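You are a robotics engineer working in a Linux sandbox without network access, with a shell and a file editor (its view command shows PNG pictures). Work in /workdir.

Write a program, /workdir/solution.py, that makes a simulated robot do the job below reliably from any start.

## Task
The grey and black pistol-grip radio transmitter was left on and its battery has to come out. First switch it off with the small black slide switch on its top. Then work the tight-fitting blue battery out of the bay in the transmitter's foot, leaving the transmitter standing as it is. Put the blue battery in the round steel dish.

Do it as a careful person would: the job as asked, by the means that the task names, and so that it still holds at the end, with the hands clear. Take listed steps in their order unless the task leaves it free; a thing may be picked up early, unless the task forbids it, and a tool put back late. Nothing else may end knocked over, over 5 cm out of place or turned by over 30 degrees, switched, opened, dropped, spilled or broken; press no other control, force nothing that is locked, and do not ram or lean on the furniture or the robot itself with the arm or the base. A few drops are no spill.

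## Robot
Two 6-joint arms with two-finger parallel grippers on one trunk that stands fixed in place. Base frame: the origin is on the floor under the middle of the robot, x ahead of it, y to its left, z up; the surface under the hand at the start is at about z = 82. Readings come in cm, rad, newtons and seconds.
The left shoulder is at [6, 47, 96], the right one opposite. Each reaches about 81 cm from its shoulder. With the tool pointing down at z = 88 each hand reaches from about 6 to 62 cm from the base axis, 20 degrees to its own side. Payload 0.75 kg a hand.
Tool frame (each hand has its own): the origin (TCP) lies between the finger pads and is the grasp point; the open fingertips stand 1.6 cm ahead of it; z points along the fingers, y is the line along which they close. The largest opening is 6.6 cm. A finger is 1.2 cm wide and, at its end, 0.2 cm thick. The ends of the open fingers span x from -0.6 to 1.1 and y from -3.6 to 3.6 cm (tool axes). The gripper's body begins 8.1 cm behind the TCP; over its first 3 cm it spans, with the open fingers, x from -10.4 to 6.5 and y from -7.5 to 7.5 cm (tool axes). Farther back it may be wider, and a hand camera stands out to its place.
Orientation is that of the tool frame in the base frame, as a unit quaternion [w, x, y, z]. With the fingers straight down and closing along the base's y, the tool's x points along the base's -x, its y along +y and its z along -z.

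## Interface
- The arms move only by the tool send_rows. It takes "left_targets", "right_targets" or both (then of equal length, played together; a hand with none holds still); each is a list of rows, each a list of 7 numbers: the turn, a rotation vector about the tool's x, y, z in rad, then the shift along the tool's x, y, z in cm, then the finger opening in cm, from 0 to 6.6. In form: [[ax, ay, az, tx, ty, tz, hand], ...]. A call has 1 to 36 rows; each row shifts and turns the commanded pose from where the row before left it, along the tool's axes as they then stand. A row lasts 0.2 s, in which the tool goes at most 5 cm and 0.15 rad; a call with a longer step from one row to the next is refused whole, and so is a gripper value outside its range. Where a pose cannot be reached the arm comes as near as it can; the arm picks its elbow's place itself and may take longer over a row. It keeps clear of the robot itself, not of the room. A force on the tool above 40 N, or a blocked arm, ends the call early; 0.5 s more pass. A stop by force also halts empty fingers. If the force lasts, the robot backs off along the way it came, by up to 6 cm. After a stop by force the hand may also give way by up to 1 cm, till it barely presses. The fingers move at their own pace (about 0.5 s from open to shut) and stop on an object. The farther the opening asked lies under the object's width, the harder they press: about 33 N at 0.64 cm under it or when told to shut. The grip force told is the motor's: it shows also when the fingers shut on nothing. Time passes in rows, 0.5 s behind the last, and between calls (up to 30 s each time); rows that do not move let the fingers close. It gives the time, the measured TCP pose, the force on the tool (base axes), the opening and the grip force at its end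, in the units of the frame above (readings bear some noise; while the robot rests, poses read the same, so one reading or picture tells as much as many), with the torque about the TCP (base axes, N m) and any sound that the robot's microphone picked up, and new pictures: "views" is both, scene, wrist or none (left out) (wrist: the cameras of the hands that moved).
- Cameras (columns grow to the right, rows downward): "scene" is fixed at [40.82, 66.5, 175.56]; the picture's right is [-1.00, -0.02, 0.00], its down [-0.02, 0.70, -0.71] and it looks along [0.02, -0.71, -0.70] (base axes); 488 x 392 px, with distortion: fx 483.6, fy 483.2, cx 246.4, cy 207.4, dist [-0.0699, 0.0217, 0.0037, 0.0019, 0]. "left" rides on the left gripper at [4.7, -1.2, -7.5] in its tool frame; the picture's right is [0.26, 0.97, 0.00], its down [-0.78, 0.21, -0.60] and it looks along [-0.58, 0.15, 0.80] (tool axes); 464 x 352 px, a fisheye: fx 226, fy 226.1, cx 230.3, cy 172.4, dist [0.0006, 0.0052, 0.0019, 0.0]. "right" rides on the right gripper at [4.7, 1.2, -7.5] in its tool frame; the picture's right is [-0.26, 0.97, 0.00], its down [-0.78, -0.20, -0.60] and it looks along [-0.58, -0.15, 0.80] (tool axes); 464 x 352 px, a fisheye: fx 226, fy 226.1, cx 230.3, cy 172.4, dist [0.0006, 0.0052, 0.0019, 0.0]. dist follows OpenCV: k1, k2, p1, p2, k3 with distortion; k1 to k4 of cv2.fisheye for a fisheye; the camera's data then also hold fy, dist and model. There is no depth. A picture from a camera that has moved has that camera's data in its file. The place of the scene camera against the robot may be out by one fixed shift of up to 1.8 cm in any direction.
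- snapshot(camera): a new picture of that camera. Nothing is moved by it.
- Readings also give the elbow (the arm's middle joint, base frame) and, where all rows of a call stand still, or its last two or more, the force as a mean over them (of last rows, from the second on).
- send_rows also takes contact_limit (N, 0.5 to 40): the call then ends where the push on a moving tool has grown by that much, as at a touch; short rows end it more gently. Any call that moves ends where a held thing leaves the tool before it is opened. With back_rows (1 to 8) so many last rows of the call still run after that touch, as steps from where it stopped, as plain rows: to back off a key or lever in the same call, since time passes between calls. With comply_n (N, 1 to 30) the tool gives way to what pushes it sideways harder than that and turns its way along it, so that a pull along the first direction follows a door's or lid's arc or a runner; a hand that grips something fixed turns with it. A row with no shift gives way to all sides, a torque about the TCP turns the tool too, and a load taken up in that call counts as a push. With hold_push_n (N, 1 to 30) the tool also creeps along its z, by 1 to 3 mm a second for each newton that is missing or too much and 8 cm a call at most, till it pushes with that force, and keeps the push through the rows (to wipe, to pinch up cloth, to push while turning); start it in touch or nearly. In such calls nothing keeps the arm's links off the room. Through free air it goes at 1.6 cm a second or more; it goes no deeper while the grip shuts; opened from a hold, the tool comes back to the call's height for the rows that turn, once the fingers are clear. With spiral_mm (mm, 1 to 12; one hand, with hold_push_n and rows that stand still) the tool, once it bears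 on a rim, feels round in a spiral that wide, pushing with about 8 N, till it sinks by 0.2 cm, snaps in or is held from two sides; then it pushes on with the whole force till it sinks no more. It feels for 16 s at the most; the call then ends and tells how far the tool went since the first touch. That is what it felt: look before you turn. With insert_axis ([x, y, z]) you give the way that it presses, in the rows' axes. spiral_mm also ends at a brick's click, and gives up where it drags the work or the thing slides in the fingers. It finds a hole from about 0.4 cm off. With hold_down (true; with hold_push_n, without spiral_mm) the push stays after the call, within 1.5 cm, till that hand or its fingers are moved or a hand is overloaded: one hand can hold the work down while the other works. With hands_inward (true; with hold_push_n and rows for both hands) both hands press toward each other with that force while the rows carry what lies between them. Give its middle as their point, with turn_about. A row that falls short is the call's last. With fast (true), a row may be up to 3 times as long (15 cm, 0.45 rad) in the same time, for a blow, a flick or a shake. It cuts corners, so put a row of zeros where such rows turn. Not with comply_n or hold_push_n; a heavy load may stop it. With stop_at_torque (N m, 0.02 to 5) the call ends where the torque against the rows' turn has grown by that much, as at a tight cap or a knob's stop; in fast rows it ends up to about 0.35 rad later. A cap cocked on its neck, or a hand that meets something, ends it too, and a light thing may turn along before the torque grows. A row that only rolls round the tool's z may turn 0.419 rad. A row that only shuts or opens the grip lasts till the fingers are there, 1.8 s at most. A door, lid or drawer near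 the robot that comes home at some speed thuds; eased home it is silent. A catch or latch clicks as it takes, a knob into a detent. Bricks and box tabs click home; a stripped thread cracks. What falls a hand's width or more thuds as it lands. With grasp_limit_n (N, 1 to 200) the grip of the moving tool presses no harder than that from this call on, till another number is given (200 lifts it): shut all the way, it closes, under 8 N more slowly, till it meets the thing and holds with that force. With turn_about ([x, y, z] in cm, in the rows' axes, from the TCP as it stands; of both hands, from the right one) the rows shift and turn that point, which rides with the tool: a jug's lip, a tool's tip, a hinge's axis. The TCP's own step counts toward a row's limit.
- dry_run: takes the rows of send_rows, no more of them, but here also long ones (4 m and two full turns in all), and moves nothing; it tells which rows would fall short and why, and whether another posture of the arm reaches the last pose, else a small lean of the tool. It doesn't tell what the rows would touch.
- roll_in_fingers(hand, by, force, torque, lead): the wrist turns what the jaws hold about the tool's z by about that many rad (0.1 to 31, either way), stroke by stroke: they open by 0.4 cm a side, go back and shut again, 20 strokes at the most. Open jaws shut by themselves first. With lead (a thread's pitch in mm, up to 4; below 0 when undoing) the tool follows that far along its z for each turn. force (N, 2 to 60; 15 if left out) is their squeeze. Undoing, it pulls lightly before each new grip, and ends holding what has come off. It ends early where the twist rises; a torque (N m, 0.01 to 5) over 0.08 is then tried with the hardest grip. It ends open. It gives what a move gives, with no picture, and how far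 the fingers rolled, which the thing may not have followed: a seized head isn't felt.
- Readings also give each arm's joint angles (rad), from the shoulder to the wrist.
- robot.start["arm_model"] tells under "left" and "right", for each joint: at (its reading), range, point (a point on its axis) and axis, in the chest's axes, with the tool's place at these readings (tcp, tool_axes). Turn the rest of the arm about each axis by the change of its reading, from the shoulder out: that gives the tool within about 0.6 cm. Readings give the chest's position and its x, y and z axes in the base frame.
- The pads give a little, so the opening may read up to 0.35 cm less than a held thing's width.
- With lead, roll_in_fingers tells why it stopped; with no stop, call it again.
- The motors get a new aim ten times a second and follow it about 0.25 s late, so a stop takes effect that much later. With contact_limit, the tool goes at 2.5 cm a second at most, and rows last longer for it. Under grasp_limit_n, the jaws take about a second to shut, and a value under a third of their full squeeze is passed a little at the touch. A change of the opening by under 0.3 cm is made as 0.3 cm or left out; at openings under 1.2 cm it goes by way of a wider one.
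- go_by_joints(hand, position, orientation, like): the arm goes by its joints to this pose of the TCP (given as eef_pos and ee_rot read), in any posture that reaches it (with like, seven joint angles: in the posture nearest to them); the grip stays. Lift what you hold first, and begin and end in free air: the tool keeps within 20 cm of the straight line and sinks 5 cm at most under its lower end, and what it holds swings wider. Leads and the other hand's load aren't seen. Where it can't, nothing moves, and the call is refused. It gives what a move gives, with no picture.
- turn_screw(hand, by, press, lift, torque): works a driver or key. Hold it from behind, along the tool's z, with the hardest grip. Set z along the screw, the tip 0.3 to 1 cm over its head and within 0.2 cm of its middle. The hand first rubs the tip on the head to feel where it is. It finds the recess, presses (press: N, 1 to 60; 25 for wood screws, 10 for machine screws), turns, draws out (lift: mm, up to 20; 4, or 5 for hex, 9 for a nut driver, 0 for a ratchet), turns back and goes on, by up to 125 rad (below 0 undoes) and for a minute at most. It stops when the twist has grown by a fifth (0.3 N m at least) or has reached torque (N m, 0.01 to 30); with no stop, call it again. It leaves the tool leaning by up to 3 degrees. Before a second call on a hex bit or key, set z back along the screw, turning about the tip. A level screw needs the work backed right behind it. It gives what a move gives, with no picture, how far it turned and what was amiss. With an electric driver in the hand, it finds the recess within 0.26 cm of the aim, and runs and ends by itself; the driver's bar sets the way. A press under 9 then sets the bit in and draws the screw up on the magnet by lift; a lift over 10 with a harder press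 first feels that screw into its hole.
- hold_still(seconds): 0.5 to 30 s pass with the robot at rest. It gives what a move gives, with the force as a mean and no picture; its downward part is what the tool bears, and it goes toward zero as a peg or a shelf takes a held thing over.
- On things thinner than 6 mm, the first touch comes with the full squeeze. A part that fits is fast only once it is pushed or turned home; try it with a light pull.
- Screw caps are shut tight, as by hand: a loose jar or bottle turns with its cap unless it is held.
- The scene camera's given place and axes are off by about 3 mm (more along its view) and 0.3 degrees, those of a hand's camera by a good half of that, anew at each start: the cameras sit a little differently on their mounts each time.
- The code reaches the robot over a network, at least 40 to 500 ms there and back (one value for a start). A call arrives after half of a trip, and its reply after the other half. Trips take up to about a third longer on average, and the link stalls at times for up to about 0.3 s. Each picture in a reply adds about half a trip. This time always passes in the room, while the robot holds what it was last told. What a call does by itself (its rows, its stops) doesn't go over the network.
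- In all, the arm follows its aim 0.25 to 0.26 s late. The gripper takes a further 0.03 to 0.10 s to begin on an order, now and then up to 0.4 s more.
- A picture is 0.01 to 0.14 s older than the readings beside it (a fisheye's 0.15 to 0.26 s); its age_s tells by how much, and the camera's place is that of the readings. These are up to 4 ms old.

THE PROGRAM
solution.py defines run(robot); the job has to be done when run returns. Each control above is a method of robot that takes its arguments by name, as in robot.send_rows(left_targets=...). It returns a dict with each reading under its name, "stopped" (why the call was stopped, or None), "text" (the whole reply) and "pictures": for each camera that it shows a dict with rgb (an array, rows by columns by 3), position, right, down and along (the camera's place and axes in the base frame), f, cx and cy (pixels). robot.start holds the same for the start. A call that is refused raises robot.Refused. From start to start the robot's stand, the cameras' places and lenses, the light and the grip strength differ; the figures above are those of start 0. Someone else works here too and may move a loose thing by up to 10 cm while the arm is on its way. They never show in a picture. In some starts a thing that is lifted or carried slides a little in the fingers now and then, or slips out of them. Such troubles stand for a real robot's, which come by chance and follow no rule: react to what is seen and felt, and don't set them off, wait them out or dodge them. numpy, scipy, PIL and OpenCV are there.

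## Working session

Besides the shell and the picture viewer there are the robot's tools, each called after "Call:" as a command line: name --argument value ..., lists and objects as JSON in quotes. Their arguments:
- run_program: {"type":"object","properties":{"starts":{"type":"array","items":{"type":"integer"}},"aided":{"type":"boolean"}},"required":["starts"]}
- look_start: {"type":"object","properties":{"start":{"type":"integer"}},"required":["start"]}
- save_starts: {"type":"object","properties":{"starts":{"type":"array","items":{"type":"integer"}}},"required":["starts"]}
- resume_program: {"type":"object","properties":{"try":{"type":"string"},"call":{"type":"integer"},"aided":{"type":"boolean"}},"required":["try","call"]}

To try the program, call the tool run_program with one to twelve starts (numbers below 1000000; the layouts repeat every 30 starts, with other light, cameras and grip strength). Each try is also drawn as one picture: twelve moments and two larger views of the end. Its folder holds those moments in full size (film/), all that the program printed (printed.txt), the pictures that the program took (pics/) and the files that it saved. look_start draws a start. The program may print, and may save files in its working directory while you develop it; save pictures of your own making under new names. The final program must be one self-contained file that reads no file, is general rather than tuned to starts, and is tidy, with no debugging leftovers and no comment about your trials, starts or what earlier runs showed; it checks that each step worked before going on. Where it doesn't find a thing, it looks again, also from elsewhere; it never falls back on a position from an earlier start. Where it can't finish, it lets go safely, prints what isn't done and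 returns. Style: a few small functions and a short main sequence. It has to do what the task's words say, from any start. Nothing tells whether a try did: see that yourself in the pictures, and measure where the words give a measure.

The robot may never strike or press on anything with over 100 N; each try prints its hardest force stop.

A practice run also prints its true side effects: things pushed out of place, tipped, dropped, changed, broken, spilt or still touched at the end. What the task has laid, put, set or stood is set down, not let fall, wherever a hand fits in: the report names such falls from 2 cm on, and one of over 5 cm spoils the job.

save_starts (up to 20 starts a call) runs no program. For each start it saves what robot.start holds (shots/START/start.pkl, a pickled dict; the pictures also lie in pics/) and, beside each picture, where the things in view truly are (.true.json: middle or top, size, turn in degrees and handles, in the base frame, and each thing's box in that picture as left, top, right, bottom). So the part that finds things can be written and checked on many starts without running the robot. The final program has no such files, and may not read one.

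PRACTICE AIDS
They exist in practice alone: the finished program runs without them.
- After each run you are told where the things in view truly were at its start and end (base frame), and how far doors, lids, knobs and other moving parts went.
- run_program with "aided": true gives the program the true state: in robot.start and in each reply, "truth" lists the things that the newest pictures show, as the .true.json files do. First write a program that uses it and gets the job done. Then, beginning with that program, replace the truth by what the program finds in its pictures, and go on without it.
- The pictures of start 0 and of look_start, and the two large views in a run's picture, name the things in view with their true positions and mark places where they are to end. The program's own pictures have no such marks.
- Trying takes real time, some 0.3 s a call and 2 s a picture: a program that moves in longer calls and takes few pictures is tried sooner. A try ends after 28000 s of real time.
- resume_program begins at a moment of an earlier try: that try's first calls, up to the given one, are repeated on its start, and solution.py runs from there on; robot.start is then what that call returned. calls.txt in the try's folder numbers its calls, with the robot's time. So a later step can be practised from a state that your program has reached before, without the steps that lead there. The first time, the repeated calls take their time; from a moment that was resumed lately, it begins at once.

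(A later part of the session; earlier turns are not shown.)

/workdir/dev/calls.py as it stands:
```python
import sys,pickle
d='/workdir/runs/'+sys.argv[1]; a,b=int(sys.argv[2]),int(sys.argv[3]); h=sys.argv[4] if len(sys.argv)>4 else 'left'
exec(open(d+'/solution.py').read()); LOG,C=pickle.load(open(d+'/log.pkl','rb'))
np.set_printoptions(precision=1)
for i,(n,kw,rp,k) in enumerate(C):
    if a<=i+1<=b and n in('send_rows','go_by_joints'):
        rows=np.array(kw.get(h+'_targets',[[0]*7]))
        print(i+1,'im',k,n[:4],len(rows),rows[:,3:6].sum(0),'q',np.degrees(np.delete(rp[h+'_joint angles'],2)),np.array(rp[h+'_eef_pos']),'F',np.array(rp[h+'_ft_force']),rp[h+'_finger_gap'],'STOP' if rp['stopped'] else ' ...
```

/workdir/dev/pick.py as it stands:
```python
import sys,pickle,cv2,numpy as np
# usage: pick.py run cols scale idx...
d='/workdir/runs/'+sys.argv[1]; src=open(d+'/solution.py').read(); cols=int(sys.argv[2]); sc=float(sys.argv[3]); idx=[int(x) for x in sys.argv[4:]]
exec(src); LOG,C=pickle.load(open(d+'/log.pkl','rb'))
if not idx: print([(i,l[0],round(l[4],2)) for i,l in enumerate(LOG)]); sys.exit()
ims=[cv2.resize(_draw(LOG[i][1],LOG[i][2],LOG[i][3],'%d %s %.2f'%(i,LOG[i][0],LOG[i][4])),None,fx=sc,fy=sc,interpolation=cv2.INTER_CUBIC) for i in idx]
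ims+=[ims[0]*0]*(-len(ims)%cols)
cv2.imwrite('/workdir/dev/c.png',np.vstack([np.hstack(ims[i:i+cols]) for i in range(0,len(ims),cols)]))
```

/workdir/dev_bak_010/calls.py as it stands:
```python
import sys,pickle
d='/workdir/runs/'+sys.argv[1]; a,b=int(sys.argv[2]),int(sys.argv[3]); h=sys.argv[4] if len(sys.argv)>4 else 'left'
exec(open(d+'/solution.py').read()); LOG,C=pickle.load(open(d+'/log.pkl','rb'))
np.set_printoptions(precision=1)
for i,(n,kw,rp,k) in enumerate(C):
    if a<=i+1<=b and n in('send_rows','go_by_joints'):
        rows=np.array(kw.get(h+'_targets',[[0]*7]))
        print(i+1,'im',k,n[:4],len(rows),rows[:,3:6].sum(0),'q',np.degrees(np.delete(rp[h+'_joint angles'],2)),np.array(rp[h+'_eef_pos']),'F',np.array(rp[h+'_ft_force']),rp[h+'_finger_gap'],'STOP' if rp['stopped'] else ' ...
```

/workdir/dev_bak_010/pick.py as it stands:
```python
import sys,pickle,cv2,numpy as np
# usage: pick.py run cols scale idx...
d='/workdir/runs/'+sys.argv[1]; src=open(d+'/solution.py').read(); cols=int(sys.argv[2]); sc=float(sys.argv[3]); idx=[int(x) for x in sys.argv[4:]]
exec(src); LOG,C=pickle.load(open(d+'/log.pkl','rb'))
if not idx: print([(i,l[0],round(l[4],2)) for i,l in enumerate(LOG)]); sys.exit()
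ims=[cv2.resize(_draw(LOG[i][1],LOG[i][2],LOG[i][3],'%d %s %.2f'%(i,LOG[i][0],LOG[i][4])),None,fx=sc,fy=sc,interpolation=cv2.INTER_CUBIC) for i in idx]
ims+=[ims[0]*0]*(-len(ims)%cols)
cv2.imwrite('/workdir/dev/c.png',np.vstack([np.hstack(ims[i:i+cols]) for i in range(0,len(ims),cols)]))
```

Call:
run_program --starts '[18,20,21,22,23,24,25]' --aided true

```text
start 18: the program ran to its end; ended at 147 s after 115 calls; force stops 0; side effects: none; picture: runs/012_start18/film.png
truly, at the start (base frame, cm): transmitter switch middle [52.7, -5.0, 101.8], slid to 1.2 (shut 0.0, open 1.2); radio transmitter middle [54.9, -5.0, 95.1], turned 0.0 degrees; transmitter battery middle [52.1, -5.0, 85.3], turned 0.0 degrees; steel parts dish middle [52.0, 13.0, 83.2], turned -90.0 degrees; lid middle [67.0, 42.0, 98.3], turned -90.0 degrees; front foam wheel middle [61.6, -42.7, 85.0], turned -57.0 degrees; front left steering knuckle middle [62.4, -42.2, 85.0], turned to -0.0 degrees (shut -18.0, open 18.0)
truly, at the end (base frame, cm): transmitter switch middle [51.4, -5.0, 101.8], slid to 0.0 (shut 0.0, open 1.2); radio transmitter middle [54.8, -4.9, 95.1], turned 1.0 degrees; transmitter battery middle [51.9, 12.9, 83.1], turned -4.0 degrees; steel parts dish middle [52.0, 13.0, 83.2], turned -90.0 degrees; lid middle [67.0, 42.0, 98.3], turned -90.0 degrees; front foam wheel middle [61.6, -42.7, 85.0], turned -57.0 degrees; front left steering knuckle middle [62.4, -42.2, 85.0], turned to -0.0 degrees (shut -18.0, open 18.0)
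truly, parts that move: transmitter switch slides from 0 (shut) to 12 (open) mm: 12 at the start, -0 to 12 on the way, 0 at the end; front left steering knuckle turns from -18 (shut) to 18 (open) degrees: -0 at the start, -0 to -0 on the way, -0 at the end; transmitter steering wheel turns from -35 (shut) to 35 (open) degrees: -0 at the start, -0 to -0 on the way, -0 at the end; front left suspension arm turns from 0 (shut) to 4 (open) degrees: -0 at the start, -0 to -0 on the way, -0 at the end; transmitter brake trigger turns from 0 (shut) to 22 (open) degrees: -0 at the start, -0 to -0 on the way, -0 at the end; front belt pulley turns from 0 (shut) to 360 (open) degrees: 1.4 at the start, 1.4 to 1.4 on the way, 1.4 at the end; front right suspension arm turns from 0 (shut) to 4 (open) degrees: -0 at the start, -0 to -0 on the way, -0 at the end; charger start key slides from 0 (shut) to 2 (open) mm: -0 at the start, -0 to -0 on the way, -0 at the end
calls 115 time [146.5]

start 20: the program ran to its end; ended at 349 s after 257 calls; force stops 0; side effects: none; picture: runs/012_start20/film.png
truly, at the start (base frame, cm): transmitter switch middle [47.7, -5.0, 101.8], slid to 1.2 (shut 0.0, open 1.2); radio transmitter middle [49.9, -5.0, 95.1], turned 0.0 degrees; transmitter battery middle [47.1, -5.0, 85.3], turned 0.0 degrees; steel parts dish middle [47.0, 13.0, 83.2], turned -90.0 degrees; lid middle [62.0, 42.0, 98.3], turned -90.0 degrees; front foam wheel middle [56.6, -42.7, 85.0], turned -57.0 degrees; front left steering knuckle middle [57.4, -42.2, 85.0], turned to -0.0 degrees (shut -18.0, open 18.0); fuel bottle middle [62.0, 42.0, 90.4], turned -90.0 degrees; front left suspension arm middle [60.2, -41.1, 84.1], turned to -0.0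 degrees (shut 0.0, open 4.0); exhaust coupler middle [60.5, -48.5, 83.3], turned -90.0 degrees
truly, at the end (base frame, cm): transmitter switch middle [46.7, -5.0, 101.8], slid to -0.0 (shut 0.0, open 1.2); radio transmitter middle [50.1, -5.0, 95.1], turned 1.0 degrees; transmitter battery middle [43.6, 13.5, 83.2], turned -96.0 degrees; steel parts dish middle [46.4, 13.1, 83.2], turned -91.0 degrees; front foam wheel middle [56.6, -42.7, 85.0], turned -57.0 degrees; front left steering knuckle middle [57.4, -42.2, 85.0], turned to -0.0 degrees (shut -18.0, open 18.0); fuel bottle middle [62.0, 42.0, 90.4], turned -90.0 degrees; front left suspension arm middle [60.2, -41.1, 84.1], turned to -0.0 degrees (shut 0.0, open 4.0); exhaust coupler middle [60.5, -48.5, 83.3], turned -90.0 degrees; front left tie rod middle [62.0, -43.2, 84.9], turned to 0.0 degrees (shut -20.0, open 20.0); front belt pulley middle [62.1, -46.3, 84.2], turned to 1.4 degrees (shut 0.0, open 360.0); exhaust coupler middle [61.7, -50.0, 83.3], turned -90.0 degrees
truly, parts that move: transmitter switch slides from 0 (shut) to 12 (open) mm: 12 at the start, -0 to 12 on the way, -0 at the end; front left steering knuckle turns from -18 (shut) to 18 (open) degrees: -0 at the start, -0 to -0 on the way, -0 at the end; front left suspension arm turns from 0 (shut) to 4 (open) degrees: -0 at the start, -0 to -0 on the way, -0 at the end; transmitter steering wheel turns from -35 (shut) to 35 (open) degrees: -0 at the start, -0 to -0 on the way, -0 at the end; transmitter brake trigger turns from 0 (shut) to 22 (open) degrees: -0 at the start, -0 to -0 on the way, -0 at the end; front belt pulley turns from 0 (shut) to 360 (open) degrees: 1.4 at the start, 1.4 to 1.4 on the way, 1.4 at the end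; front right suspension arm turns from 0 (shut) to 4 (open) degrees: -0 at the start, -0 to -0 on the way, -0 at the end; front right steering knuckle turns from -18 (shut) to 18 (open) degrees: -0 at the start, -0 to -0 on the way, -0 at the end
move_battery: test drop
move_battery: a move was refused (it found no way there; nothing moved)
  STOP 125 send_rows stopped in row 24 (left hand): the force on the tool changed by as much as was asked; the commanded pose now lies on the row's line, as far along as the tool got
move_battery: the hand does not get to the dish
  STOP 240 send_rows stopped in row 25 (left hand): the force on the tool changed by as much as was asked; the commanded pose now lies on the row's line, as far along as the tool got
calls 256 time [349.3]

start 21: the program ran to its end; ended at 314 s after 231 calls; force stops 0; side effects: none; picture: runs/012_start21/film.png
truly, at the start (base frame, cm): transmitter switch middle [47.7, 0.0, 101.8], slid to 1.2 (shut 0.0, open 1.2); radio transmitter middle [49.9, 0.0, 95.1], turned 0.0 degrees; transmitter battery middle [47.1, 0.0, 85.3], turned 0.0 degrees; steel parts dish middle [47.0, 18.0, 83.2], turned -90.0 degrees; lid middle [62.0, 47.0, 98.3], turned -90.0 degrees; front foam wheel middle [56.6, -37.7, 85.0], turned -57.0 degrees; fuel bottle middle [62.0, 47.0, 90.4], turned -90.0 degrees; front left steering knuckle middle [57.4, -37.2, 85.0], turned to -0.0 degrees (shut -18.0, open 18.0); exhaust coupler middle [60.5, -43.5, 83.3], turned -90.0 degrees
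truly, at the end (base frame, cm): transmitter switch middle [46.6, 0.0, 101.8], slid to 0.0 (shut 0.0, open 1.2); radio transmitter middle [50.0, 0.1, 95.1], turned 1.0 degrees; transmitter battery middle [42.3, 17.7, 83.1], turned -87.0 degrees; steel parts dish middle [45.0, 17.8, 83.2], turned -85.0 degrees; lid middle [62.0, 47.0, 98.3], turned -90.0 degrees; front foam wheel middle [56.6, -37.7, 85.0], turned -57.0 degrees; fuel bottle middle [62.0, 47.0, 90.4], turned -90.0 degrees; exhaust coupler middle [60.5, -43.5, 83.3], turned -90.0 degrees; front left suspension arm middle [60.2, -36.1, 84.1], turned to -0.0 degrees (shut 0.0, open 4.0); pinion gear middle [60.4, -51.1, 82.4], turned -90.0 degrees; front left tie rod middle [62.0, -38.2, 84.9], turned to 0.0 degrees (shut -20.0, open 20.0); exhaust coupler middle [61.7, -45.0, 83.3], turned -90.0 degrees; front belt pulley middle [62.1, -41.3, 84.2], turned to 1.4 degrees (shut 0.0, open 360.0)
truly, parts that move: transmitter switch slides from 0 (shut) to 12 (open) mm: 12 at the start, -0 to 12 on the way, 0 at the end; front left steering knuckle turns from -18 (shut) to 18 (open) degrees: -0 at the start, -0 to -0 on the way, -0 at the end; transmitter steering wheel turns from -35 (shut) to 35 (open) degrees: -0 at the start, -0 to -0 on the way, -0 at the end; transmitter brake trigger turns from 0 (shut) to 22 (open) degrees: -0 at the start, -0 to -0 on the way, -0 at the end; front left suspension arm turns from 0 (shut) to 4 (open) degrees: -0 at the start, -0 to -0 on the way, -0 at the end; front right suspension arm turns from 0 (shut) to 4 (open) degrees: -0 at the start, -0 to -0 on the way, -0 at the end; front belt pulley turns from 0 (shut) to 360 (open) degrees: 1.4 at the start, 1.4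 to 1.4 on the way, 1.4 at the end; tank lid turns from 0 (shut) to 85 (open) degrees: -0 at the start, -0 to -0 on the way, -0 at the end
move_battery: test drop
move_battery: the hand's camera does not see it where it should be
move_battery: the dish is not to be seen
calls 231 time [314.2]

start 22: the program ran to its end; ended at 203 s after 166 calls; force stops 0; side effects: none; picture: runs/012_start22/film.png
truly, at the start (base frame, cm): transmitter switch middle [47.7, -5.0, 101.8], slid to 1.2 (shut 0.0, open 1.2); radio transmitter middle [49.9, -5.0, 95.1], turned 0.0 degrees; transmitter battery middle [47.1, -5.0, 85.3], turned 0.0 degrees; steel parts dish middle [47.0, 13.0, 83.2], turned -90.0 degrees; lid middle [62.0, 42.0, 98.3], turned -90.0 degrees; front foam wheel middle [56.6, -42.7, 85.0], turned -57.0 degrees; front left steering knuckle middle [57.4, -42.2, 85.0], turned to -0.0 degrees (shut -18.0, open 18.0); fuel bottle middle [62.0, 42.0, 90.4], turned -90.0 degrees; front left suspension arm middle [60.2, -41.1, 84.1], turned to -0.0 degrees (shut 0.0, open 4.0); exhaust coupler middle [60.5, -48.5, 83.3], turned -90.0 degrees
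truly, at the end (base frame, cm): transmitter switch middle [46.3, -4.8, 101.8], slid to 0.0 (shut 0.0, open 1.2); radio transmitter middle [49.7, -4.7, 95.1], turned 1.0 degrees; transmitter battery middle [47.1, 13.2, 83.1], turned -7.0 degrees; steel parts dish middle [47.0, 13.0, 83.2], turned -90.0 degrees; lid middle [62.0, 42.0, 98.3], turned -90.0 degrees; front foam wheel middle [56.6, -42.7, 85.0], turned -57.0 degrees; front left steering knuckle middle [57.4, -42.2, 85.0], turned to -0.0 degrees (shut -18.0, open 18.0); fuel bottle middle [62.0, 42.0, 90.4], turned -90.0 degrees; front left suspension arm middle [60.2, -41.1, 84.1], turned to -0.0 degrees (shut 0.0, open 4.0); exhaust coupler middle [60.5, -48.5, 83.3], turned -90.0 degrees; front left tie rod middle [62.0, -43.2, 84.9], turned to 0.0 degrees (shut -20.0, open 20.0); front belt pulley middle [62.1, -46.3, 84.2], turned to 1.4 degrees (shut 0.0, open 360.0); exhaust coupler middle [61.7, -50.0, 83.3], turned -90.0 degrees
truly, parts that move: transmitter switch slides from 0 (shut) to 12 (open) mm: 12 at the start, -0 to 12 on the way, 0 at the end; front left steering knuckle turns from -18 (shut) to 18 (open) degrees: -0 at the start, -0 to -0 on the way, -0 at the end; front left suspension arm turns from 0 (shut) to 4 (open) degrees: -0 at the start, -0 to -0 on the way, -0 at the end; transmitter steering wheel turns from -35 (shut) to 35 (open) degrees: -0 at the start, -0 to -0 on the way, -0 at the end; transmitter brake trigger turns from 0 (shut) to 22 (open) degrees: -0 at the start, -0 to -0 on the way, -0 at the end; front belt pulley turns from 0 (shut) to 360 (open) degrees: 1.4 at the start, 1.4 to 1.4 on the way, 1.4 at the end; front right suspension arm turns from 0 (shut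) to 4 (open) degrees: -0 at the start, -0 to -0 on the way, -0 at the end; front right steering knuckle turns from -18 (shut) to 18 (open) degrees: -0 at the start, -0 to -0 on the way, -0 at the end
move_battery: test drop
calls 166 time [203.3]

start 23: the program ran to its end; ended at 217 s after 156 calls; force stops 0; side effects: none; picture: runs/012_start23/film.png
truly, at the start (base frame, cm): transmitter switch middle [47.7, 0.0, 101.8], slid to 1.2 (shut 0.0, open 1.2); radio transmitter middle [49.9, 0.0, 95.1], turned 0.0 degrees; transmitter battery middle [47.1, 0.0, 85.3], turned 0.0 degrees; steel parts dish middle [47.0, 18.0, 83.2], turned -90.0 degrees; lid middle [62.0, 47.0, 98.3], turned -90.0 degrees; front foam wheel middle [56.6, -37.7, 85.0], turned -57.0 degrees; fuel bottle middle [62.0, 47.0, 90.4], turned -90.0 degrees; front left steering knuckle middle [57.4, -37.2, 85.0], turned to -0.0 degrees (shut -18.0, open 18.0); exhaust coupler middle [60.5, -43.5, 83.3], turned -90.0 degrees
truly, at the end (base frame, cm): transmitter switch middle [46.7, 0.1, 101.8], slid to 0.0 (shut 0.0, open 1.2); radio transmitter middle [50.1, 0.1, 95.1], turned 0.0 degrees; transmitter battery middle [43.0, 0.3, 84.6], turned 0.0 degrees; steel parts dish middle [47.0, 18.0, 83.2], turned -90.0 degrees; lid middle [62.0, 47.0, 98.3], turned -90.0 degrees; front foam wheel middle [56.6, -37.7, 85.0], turned -57.0 degrees; fuel bottle middle [62.0, 47.0, 90.4], turned -90.0 degrees; exhaust coupler middle [60.5, -43.5, 83.3], turned -90.0 degrees; front left suspension arm middle [60.2, -36.1, 84.1], turned to -0.0 degrees (shut 0.0, open 4.0); front belt pulley middle [62.1, -41.3, 84.2], turned to 1.4 degrees (shut 0.0, open 360.0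); exhaust coupler middle [61.7, -45.0, 83.3], turned -90.0 degrees
truly, parts that move: transmitter switch slides from 0 (shut) to 12 (open) mm: 12 at the start, -0 to 12 on the way, 0 at the end; front left steering knuckle turns from -18 (shut) to 18 (open) degrees: -0 at the start, -0 to -0 on the way, -0 at the end; transmitter steering wheel turns from -35 (shut) to 35 (open) degrees: -0 at the start, -0 to -0 on the way, 0 at the end; transmitter brake trigger turns from 0 (shut) to 22 (open) degrees: -0 at the start, -0 to -0 on the way, -0 at the end; front left suspension arm turns from 0 (shut) to 4 (open) degrees: -0 at the start, -0 to -0 on the way, -0 at the end; front right suspension arm turns from 0 (shut) to 4 (open) degrees: -0 at the start, -0 to -0 on the way, -0 at the end; front belt pulley turns from 0 (shut) to 360 (open) degrees: 1.4 at the start, 1.4 to 1.4 on the way, 1.4 at the end; tank lid turns from 0 (shut) to 85 (open) degrees: -0 at the start, -0 to -0 on the way, -0 at the end
move_battery: test drop
move_battery: the battery is out of reach
move_battery: the battery is out of reach
move_battery: the battery is out of reach
move_battery: the battery is out of reach
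Not done: the battery is not in the dish (move_battery failed again and again).
calls 156 time [217.2]

start 24: the program ran to its end; ended at 418 s after 294 calls; force stops 2, the hardest at 50 N; side effects: none; picture: runs/012_start24/film.png
truly, at the start (base frame, cm): transmitter switch middle [47.7, -5.0, 101.8], slid to 1.2 (shut 0.0, open 1.2); radio transmitter middle [49.9, -5.0, 95.1], turned 0.0 degrees; transmitter battery middle [47.1, -5.0, 85.3], turned 0.0 degrees; steel parts dish middle [47.0, 13.0, 83.2], turned -90.0 degrees; lid middle [62.0, 42.0, 98.3], turned -90.0 degrees; front foam wheel middle [56.6, -42.7, 85.0], turned -57.0 degrees; fuel bottle middle [62.0, 42.0, 90.4], turned -90.0 degrees; front left suspension arm middle [60.2, -41.1, 84.1], turned to -0.0 degrees (shut 0.0, open 4.0); exhaust coupler middle [60.5, -48.5, 83.3], turned -90.0 degrees; front belt pulley middle [62.1, -46.3, 84.2], turned to 1.4 degrees (shut 0.0, open 360.0)
truly, at the end (base frame, cm): transmitter switch middle [47.0, -5.9, 101.8], slid to 0.0 (shut 0.0, open 1.2); radio transmitter middle [50.4, -5.8, 95.1], turned 2.0 degrees; transmitter battery middle [45.0, 3.8, 82.7], turned 76.0 degrees; steel parts dish middle [47.0, 13.0, 83.2], turned -90.0 degrees; lid middle [62.0, 42.0, 98.3], turned -90.0 degrees; front foam wheel middle [56.6, -42.7, 85.0], turned -57.0 degrees; fuel bottle middle [62.0, 42.0, 90.4], turned -90.0 degrees; front left suspension arm middle [60.2, -41.1, 84.1], turned to -0.0 degrees (shut 0.0, open 4.0); exhaust coupler middle [60.5, -48.5, 83.3], turned -90.0 degrees; front belt pulley middle [62.1, -46.3, 84.2], turned to 1.4 degrees (shut 0.0, open 360.0); exhaust coupler middle [61.7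, -50.0, 83.3], turned -90.0 degrees
truly, parts that move: transmitter switch slides from 0 (shut) to 12 (open) mm: 12 at the start, -0 to 12 on the way, 0 at the end; front left suspension arm turns from 0 (shut) to 4 (open) degrees: -0 at the start, -0 to -0 on the way, -0 at the end; front belt pulley turns from 0 (shut) to 360 (open) degrees: 1.4 at the start, 1.4 to 1.4 on the way, 1.4 at the end; transmitter steering wheel turns from -35 (shut) to 35 (open) degrees: -0 at the start, -0 to -0 on the way, -0 at the end; transmitter brake trigger turns from 0 (shut) to 22 (open) degrees: -0 at the start, -0 to -0 on the way, -0 at the end; front right suspension arm turns from 0 (shut) to 4 (open) degrees: -0 at the start, -0 to -0 on the way, -0 at the end; front right steering knuckle turns from -18 (shut) to 18 (open) degrees: -0 at the start, -0 to -0 on the way, -0 at the end; front right tie rod turns from -20 (shut) to 20 (open) degrees: 0 at the start, 0 to 0 on the way, 0 at the end
move_battery: test drop
  STOP 137 send_rows stopped in row 1 (left hand): the force on the tool passed its limit at 40 N (the readings are from after the stop); the commanded pose is now the measured one
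move_battery: a move was stopped (stopped in row 1 (left hand): the force on the tool passed its limit at 40 N (the readings are from after the stop); the commanded pose is now the measured one)
move_battery: a move was refused (it found no way there; nothing moved)
  STOP 179 send_rows stopped in row 26 (left hand): the force on the tool changed by as much as was asked; the commanded pose now lies on the row's line, as far along as the tool got
  STOP 239 send_rows stopped in row 1 (left hand): the force on the tool passed its limit at 50 N (the readings are from after the stop); the commanded pose is now the measured one
move_battery: a move was stopped (stopped in row 1 (left hand): the force on the tool passed its limit at 50 N (the readings are from after the stop); the commanded pose is now the measured one)
move_battery: a move was refused (it found no way there; nothing moved)
  STOP 282 send_rows stopped in row 26 (left hand): the force on the tool changed by as much as was asked; the commanded pose now lies on the row's line, as far along as the tool got
Not done: the battery is not in the dish (move_battery failed again and again).
calls 292 time [417.8]

start 25: the program ran to its end; ended at 129 s after 102 calls; force stops 0; side effects: transmitter battery was let fall 3 cm into its place; picture: runs/012_start25/film.png
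truly, at the start (base frame, cm): transmitter switch middle [47.7, -5.0, 101.8], slid to 1.2 (shut 0.0, open 1.2); radio transmitter middle [49.9, -5.0, 95.1], turned 0.0 degrees; transmitter battery middle [47.1, -5.0, 85.3], turned 0.0 degrees; steel parts dish middle [47.0, 13.0, 83.2], turned -90.0 degrees; lid middle [62.0, 42.0, 98.3], turned -90.0 degrees; front foam wheel middle [56.6, -42.7, 85.0], turned -57.0 degrees; front left steering knuckle middle [57.4, -42.2, 85.0], turned to -0.0 degrees (shut -18.0, open 18.0); fuel bottle middle [62.0, 42.0, 90.4], turned -90.0 degrees; front left suspension arm middle [60.2, -41.1, 84.1], turned to -0.0 degrees (shut 0.0, open 4.0); exhaust coupler middle [60.5, -48.5, 83.3], turned -90.0 degrees; front belt pulley middle [62.1, -46.3, 84.2], turned to 1.4 degrees (shut 0.0, open 360.0)
truly, at the end (base frame, cm): transmitter switch middle [46.5, -5.0, 101.8], slid to 0.0 (shut 0.0, open 1.2); radio transmitter middle [49.9, -5.0, 95.1], turned 1.0 degrees; transmitter battery middle [46.1, 12.2, 83.1], turned -1.0 degrees; steel parts dish middle [47.0, 13.0, 83.2], turned -90.0 degrees; lid middle [62.0, 42.0, 98.3], turned -90.0 degrees; front foam wheel middle [56.6, -42.7, 85.0], turned -57.0 degrees; front left steering knuckle middle [57.4, -42.2, 85.0], turned to -0.0 degrees (shut -18.0, open 18.0); fuel bottle middle [62.0, 42.0, 90.4], turned -90.0 degrees; front left suspension arm middle [60.2, -41.1, 84.1], turned to -0.0 degrees (shut 0.0, open 4.0); exhaust coupler middle [60.5, -48.5, 83.3], turned -90.0 degrees; front left tie rod middle [62.0, -43.2, 84.9], turned to 0.0 degrees (shut -20.0, open 20.0); front belt pulley middle [62.1, -46.3, 84.2], turned to 1.4 degrees (shut 0.0, open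 360.0); exhaust coupler middle [61.7, -50.0, 83.3], turned -90.0 degrees
truly, parts that move: transmitter switch slides from 0 (shut) to 12 (open) mm: 12 at the start, -0 to 12 on the way, 0 at the end; front left steering knuckle turns from -18 (shut) to 18 (open) degrees: -0 at the start, -0 to -0 on the way, -0 at the end; front left suspension arm turns from 0 (shut) to 4 (open) degrees: -0 at the start, -0 to -0 on the way, -0 at the end; front belt pulley turns from 0 (shut) to 360 (open) degrees: 1.4 at the start, 1.4 to 1.4 on the way, 1.4 at the end; transmitter steering wheel turns from -35 (shut) to 35 (open) degrees: -0 at the start, -0 to -0 on the way, -0 at the end; transmitter brake trigger turns from 0 (shut) to 22 (open) degrees: -0 at the start, -0 to -0 on the way, -0 at the end; front right suspension arm turns from 0 (shut) to 4 (open) degrees: -0 at the start, -0 to -0 on the way, -0 at the end; front right steering knuckle turns from -18 (shut) to 18 (open) degrees: -0 at the start, -0 to -0 on the way, -0 at the end
move_battery: test drop
calls 102 time [129.4]
```

```bash
cd /workdir && for s in 20 21 24; do echo "== $s"; sed -n '/T trouble/,$p' runs/012_start$s/detail.txt | sed 's/switch\[[-0-9.]*\] mitter\[\[[^]]*\][^]]*\]//' | cut -c1-260; done; echo == 23;  sed -n '/T trouble/,$p' runs/012_start23/detail.txt | head -3 | cut -c1-260
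```

```text
== 20
20:f0.74/0.5 21:f0.77/0.2   T trouble   attery[[39.8, -2.0, 82.7], -72.0, 0]
23:f0.86 24:r0.70/1.4 25:f0.87 26:b0.57   grasp [-78. 129.   0.] 4.4 1.5 [  49.   39.   91.   82.   22. -100.]
27:r0.64/0.9 28:f0.66/0.1   at [ 0.13  0.05 -0.26] [0. 1. 0.]
29:f0.66/0.2   at [-0.04  0.05  0.12] [0. 0. 0.]
30:f0.58/0.2   at [-0.    0.15  0.11] [ 1. -1.  0.]
31:f0.49/0.1   at [ 0.09 -0.05 -0.01] [ 0. -0. -0.]
  T pick   attery[[39.8, -2.0, 82.7], -72.0, 0]
  pick gap 1.97
  T trouble   attery[[39.3, -0.7, 90.7], -73.0, 0]
34:f0.87 35:r0.70/1.3 36:f0.86 37:b0.57   grasp [ 20. 140.   0.] 6.6 2.1 [ 68.  57.  49. -41.  76.  99.]
38:r0.74/1.3 39:f0.74/0.2   at [ 0.16  0.07 -0.44] [-1. -0.  0.]
40:f0.73/0.1   at [ 0.08 -0.   -0.2 ] [-0. -0. -0.]
41:f0.68/0.0   at [ 0.03  0.02 -0.05] [-1. -0. -0.]
42:f0.65/0.1   at [-0.02 -0.06 -0.15] [-0. -0.  0.]
  T pick   attery[[39.5, -0.4, 82.7], -72.0, 0]
  pick gap 5.1
44:d0.05/11.1 45:d0.83/0.3 46:d0.83/0.2 47:d0.60/3.3 48:d0.00/0.8 49:d0.84/3.2 50:d0.00/0.2 51:d0.00/0.2 52:d0.93/0.3 53:d0.00/0.2 54:d0.91/0.0 55:d0.00/0.2 56:d0.22/3.5 57:d0.93/0.1 58:d0.00/0.1 59:d0.93/0.1 60:d0.00/0.2 61:d0.00/0.1 62:d0.92/0.1 63:d0.00/0.2
71:f0.84 72:r0.70/1.4 73:f0.83
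== 21
22:f0.73/0.3 23:f0.78/0.2   T trouble   attery[[46.7, 11.1, 82.7], -1.0, 0]
25:f0.86 26:r0.68/2.7 27:f0.86 28:b0.73   grasp [-91. 155.  -0.] 6.6 -0.3 [ 32.  38.  80.  27.  52. -73.]
29:r0.43/1.5 30:f0.41/0.3   at [0.18 0.15 0.33] [-1.  4. -1.]
31:f0.33/0.2   at [ 0.15 -0.12  0.  ] [-1.  5. -1.]
32:f0.00/0.6   T trouble   attery[[46.7, 11.1, 82.7], -1.0, 0]
34:f0.86 35:r0.67/2.7 36:f0.86 37:b0.73   grasp [ 90. 170.  -0.] 6.6 -0.2 [ 43.  53.  49.  -7.  86. 133.]
38:r0.76/0.6 39:f0.74/0.2   at [ 0.06  0.16 -0.36] [ 0. -1. -0.]
40:f0.74/0.2   at [0.16 0.03 0.08] [ 0. -0. -0.]
41:f0.73/0.1   at [0.22 0.16 0.01] [-0.  0. -0.]
42:f0.74/0.1   at [-0.1  -0.    0.01] [-2.  2. -0.]
  T pick   attery[[46.7, 11.1, 82.7], -1.0, 0]
  pick gap 5.19
44:d0.52/13.9 45:d0.85/13.2 46:d0.53/3.2 47:d0.14/10.6 48:d0.68/1.4 49:d0.00/0.4 50:d0.63/0.5 51:d0.24/2.5 52:d0.63/0.3 53:d0.54/3.0 54:d0.00/0.9 55:d0.76/3.1 56:d0.73/0.4 57:d0.00/1.0 58:d0.00/2.1 59:d0.00/1.5   T trouble   attery[[43.4, 17.8, 97.7], -94.0, 3
61:f0.83 62:r0.68/2.8 63:f0.85
== 24
22:f0.81/0.7 23:f0.82/0.1   T trouble   attery[[39.1, 0.8, 82.7], 32.0, 0]
25:f0.86 26:r0.69/1.4 27:f0.86 28:b0.74   grasp [ 32. 140.   0.] 4.4 3.1 [ 67.  57.  48. -39.  85. 107.]
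29:r0.77/1.0 30:f0.56/4.5 31:f0.72/0.7   at [-0.66  0.18  0.3 ] [ 0. -0.  1.]
32:f0.69/0.2 33:f0.69/0.1   at [0.01 0.14 0.09] [ 0. -0.  0.]
34:f0.63/0.1   at [0.24 0.08 0.03] [-0.  1. -1.]
  T trouble   attery[[44.0, 2.2, 82.7], 32.0, 0]
36:f0.84 37:r0.71/1.6 38:f0.85 39:b0.78   grasp [-122.  140.    0.] 6.2 0.7 [ 37.  54.  55.  42.  73. -99.]
40:r0.55/1.1 41:f0.59/0.3   at [-0.57  0.06  0.09] [ 1. -1.  1.]
42:f0.58/0.2   at [-0.19  0.2  -0.23] [-0.  1.  1.]
43:f0.52/0.3   at [-0.13  0.19 -0.1 ] [-2.  1.  1.]
44:f0.46/0.3   at [0.29 0.09 0.05] [ 1.  1. -3.]
  T pick   attery[[44.0, 2.2, 82.7], 32.0, 0]
  pick gap 1.97
  T trouble   attery[[44.7, 3.4, 90.3], 60.0, 1]
47:f0.86 48:r0.72/1.4 49:f0.86 50:b0.79   grasp [-96. 140.   0.] 6.2 1.2 [ 38.  43.  75.  47.  49. -87.]
51:r0.58/1.4 52:f0.65/0.2   at [-0.15 -0.    0.11] [ 1. -0.  1.]
53:f0.64/0.2   at [-0.02  0.28 -0.03] [1. 0. 0.]
54:f0.58/0.2   at [-0.15  0.06 -0.09] [-1.  1.  0.]
55:f0.59/0.1 56:f0.61/0.3 57:f0.59/0.1 58:f0.60/0.1   at [0.01 0.09 0.2 ] [-2.  3.  0.]
  T pick   attery[[45.1, 2.9, 82.7], 59.0, 0]
  T trouble   attery[[44.4, 2.8, 82.7], 74.0, 0]
61:f0.85 62:r0.71/1.4 63:f0.85 64:b0.76   grasp [-108.  140.   -0.] 4.4 1.1 [ 37.  47.  69.  45.  58. -93.]
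65:r0.64/1.7 66:f0.64/0.3   at [-0.07  0.06  0.04] [ 0. -1.  1.]
67:f0.62/0.2   at [-0.13  0.14 -0.17] [ 1. -0.  0.]
68:f0.56/0.1   at [ 0.03  0.19 -0.11] [1. 0. 1.]
69:f0.52/0.0   at [-0.18  0.23  0.03] [-0.  2.  0.]
  T pick   attery[[44.4, 2.8, 82.7], 74.0, 0]
  pick gap 1.97
  T trouble   attery[[44.6, 4.2, 90.5], 76.0, 2]

== 23
  T trouble  switch[0.0] mitter[[50.1, 0.1, 95.1], 0.0, 0] attery[[43.0, 0.3, 84.6], 0.0, 58]
24:f0.68 25:r0.71/0.6 26:f0.68 27:b0.33 28:f0.23 29:f0.65 30:b0.68   T trouble  mitter[[50.1, 0.1, 95.1], 0.0, 0] attery[[43.0, 0.3, 84.6], 0.0, 57]
32:f0.66 33:r0.70/0.6 34:f0.68 35:b0.35 36:f0.22 37:f0.67 38:b0.68   T trouble  mitter[[50.1, 0.1, 95.1], 0.0, 0] attery[[43.0, 0.3, 84.6], 0.0, 57]
```

```bash
cd /workdir && python3 dev/calls.py 012_start24 112 138 | cut -c1-150; python3 dev/calls.py 012_start24 228 240 | cut -c1-150; python3 dev/pick.py 012_start24 4 1 29 30 31 33 34 35 55 58
```

```text
112 im 30 send 3 [ 0. -0. -0.] q [ 73.   60.5  24.1 -39.6 104.8  97.5] [34.  -2.2 93.1] F [-8.1 27.3 -2.9] 4.37  
113 im 30 send 6 [-1.4  0.5  3.9] q [ 69.6  55.4  42.  -38.2  94.  104.9] [36.6  0.3 88.9] F [ 10.6 -33.5  -3.2] 4.37  
114 im 30 send 1 [-0.3 -0.3 -0.5] q [ 69.9  55.3  42.2 -40.3  93.9 105.5] [36.8  0.3 89.4] F [  7.1 -18.5  -5. ] 4.37  
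117 im 31 send 5 [-3.5 -1.   2.5] q [ 65.2  52.6  45.1 -38.7  87.9 103.4] [40.8  1.6 89.9] F [ 13.7 -30.5  -1.9] 4.37  
120 im 32 send 5 [1.2 0.1 5.8] q [ 62.7  54.2  47.5 -39.4  82.7 105.4] [43.1  2.5 87.1] F [ 2.  -4.7  5.8] 4.37  
121 im 32 send 1 [0.7 0.3 0.6] q [ 62.5  54.7  48.  -38.7  82.4 105.6] [43.   2.7 86.2] F [ 2.3 -5.6  4.7] 4.37  
124 im 33 send 1 [-0.7 -0.4 -0.3] q [ 62.5  55.1  47.2 -39.1  83.2 104.9] [43.1  2.8 86.3] F [-13.3  26.1   0.8] 4.37  
127 im 34 send 3 [ 0.3 -0.2  2.3] q [ 61.7  57.3  45.8 -39.5  82.4 105.2] [44.  3. 85.] F [-12.5  11.3   9.5] 4.24  
128 im 34 send 1 [-0.7  0.  -0.5] q [ 61.6  56.7  46.9 -39.4  81.3 105.9] [44.1  2.9 84.9] F [  4.3 -21.7   5.9] 4.26  
129 im 34 send 1 [-0.   0.2  0.6] q [ 60.9  56.2  47.  -37.   80.7 104.4] [44.1  3.  84.8] F [  3.5 -20.7   7.6] 4.28  
130 im 34 send 1 [-0.1  0.2  0.5] q [ 59.3  56.2  47.5 -35.4  80.3 103.2] [44.9  3.9 84.3] F [  6.4 -12.    1.9] 4.37  
131 im 34 send 2 [1.4 0.1 0.5] q [ 60.5  57.4  47.4 -39.8  81.5 106.1] [44.9  4.1 84.1] F [-10.4  23.6   6.2] 4.35  
132 im 34 send 1 [-0.4 -0.6 -2.2] q [ 60.8  57.6  46.1 -39.   82.1 105.1] [44.6  3.6 84.4] F [-6.9 21.9 -0.1] 4.33  
135 im 35 send 1 [1.6 0.2 1.8] q [ 61.3  57.9  45.9 -40.5  82.  106.1] [44.6  3.3 84.5] F [-6.1 14.  15.4] 4.16  
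136 im 35 send 1 [0.8 0.2 0.5] q [ 61.2  57.9  45.9 -40.5  81.8 106. ] [44.6  3.3 84.5] F [-8.7 16.5 20.7] 4.12  
137 im 35 send 1 [0.7 0.1 0.4] q [ 61.1  57.9  45.6 -40.   82.  105. ] [44.6  3.3 84.5] F [ 2.4 -7.7  2.3] 4.26 STOP 
230 im 58 send 1 [0.1 0.  0. ] q [ 38.   42.6  76.7  47.4  46.7 -84.5] [45.1  2.9 84.1] F [-2.1 -8.2 19.5] 6.07  
231 im 58 send 1 [0.1 0.2 0.2] q [ 38.   42.6  76.6  46.9  46.7 -83.3] [45.1  2.9 84.1] F [-4.6 -2.4 22.3] 6.09  
232 im 58 send 1 [0.  0.1 0.1] q [ 38.2  42.5  76.6  46.2  46.3 -82.8] [45.2  2.9 84.1] F [-3.  -1.7 26.3] 6.17  
233 im 58 send 1 [0.1 0.1 0.1] q [ 38.5  42.3  76.6  45.1  45.9 -82.1] [45.2  2.9 84.1] F [ 5.4 -5.7 29.5] 6.26  
234 im 58 send 1 [0.1 0.1 0.1] q [ 38.7  42.2  76.6  44.   45.6 -80.8] [45.2  2.9 84.1] F [ 3.2 -5.6 30.4] 6.26  
235 im 58 send 1 [0.  0.1 0.1] q [ 38.9  42.1  76.6  43.3  45.3 -80.3] [45.2  2.9 84.1] F [ 0.3 -1.  31.9] 6.28  
239 im 60 send 3 [0. 0. 0.] q [ 39.3  41.4  77.5  42.6  45.  -80.8] [44.8  2.9 84.1] F [-2.3  1.4  0.9] 5.92 STOP 
```

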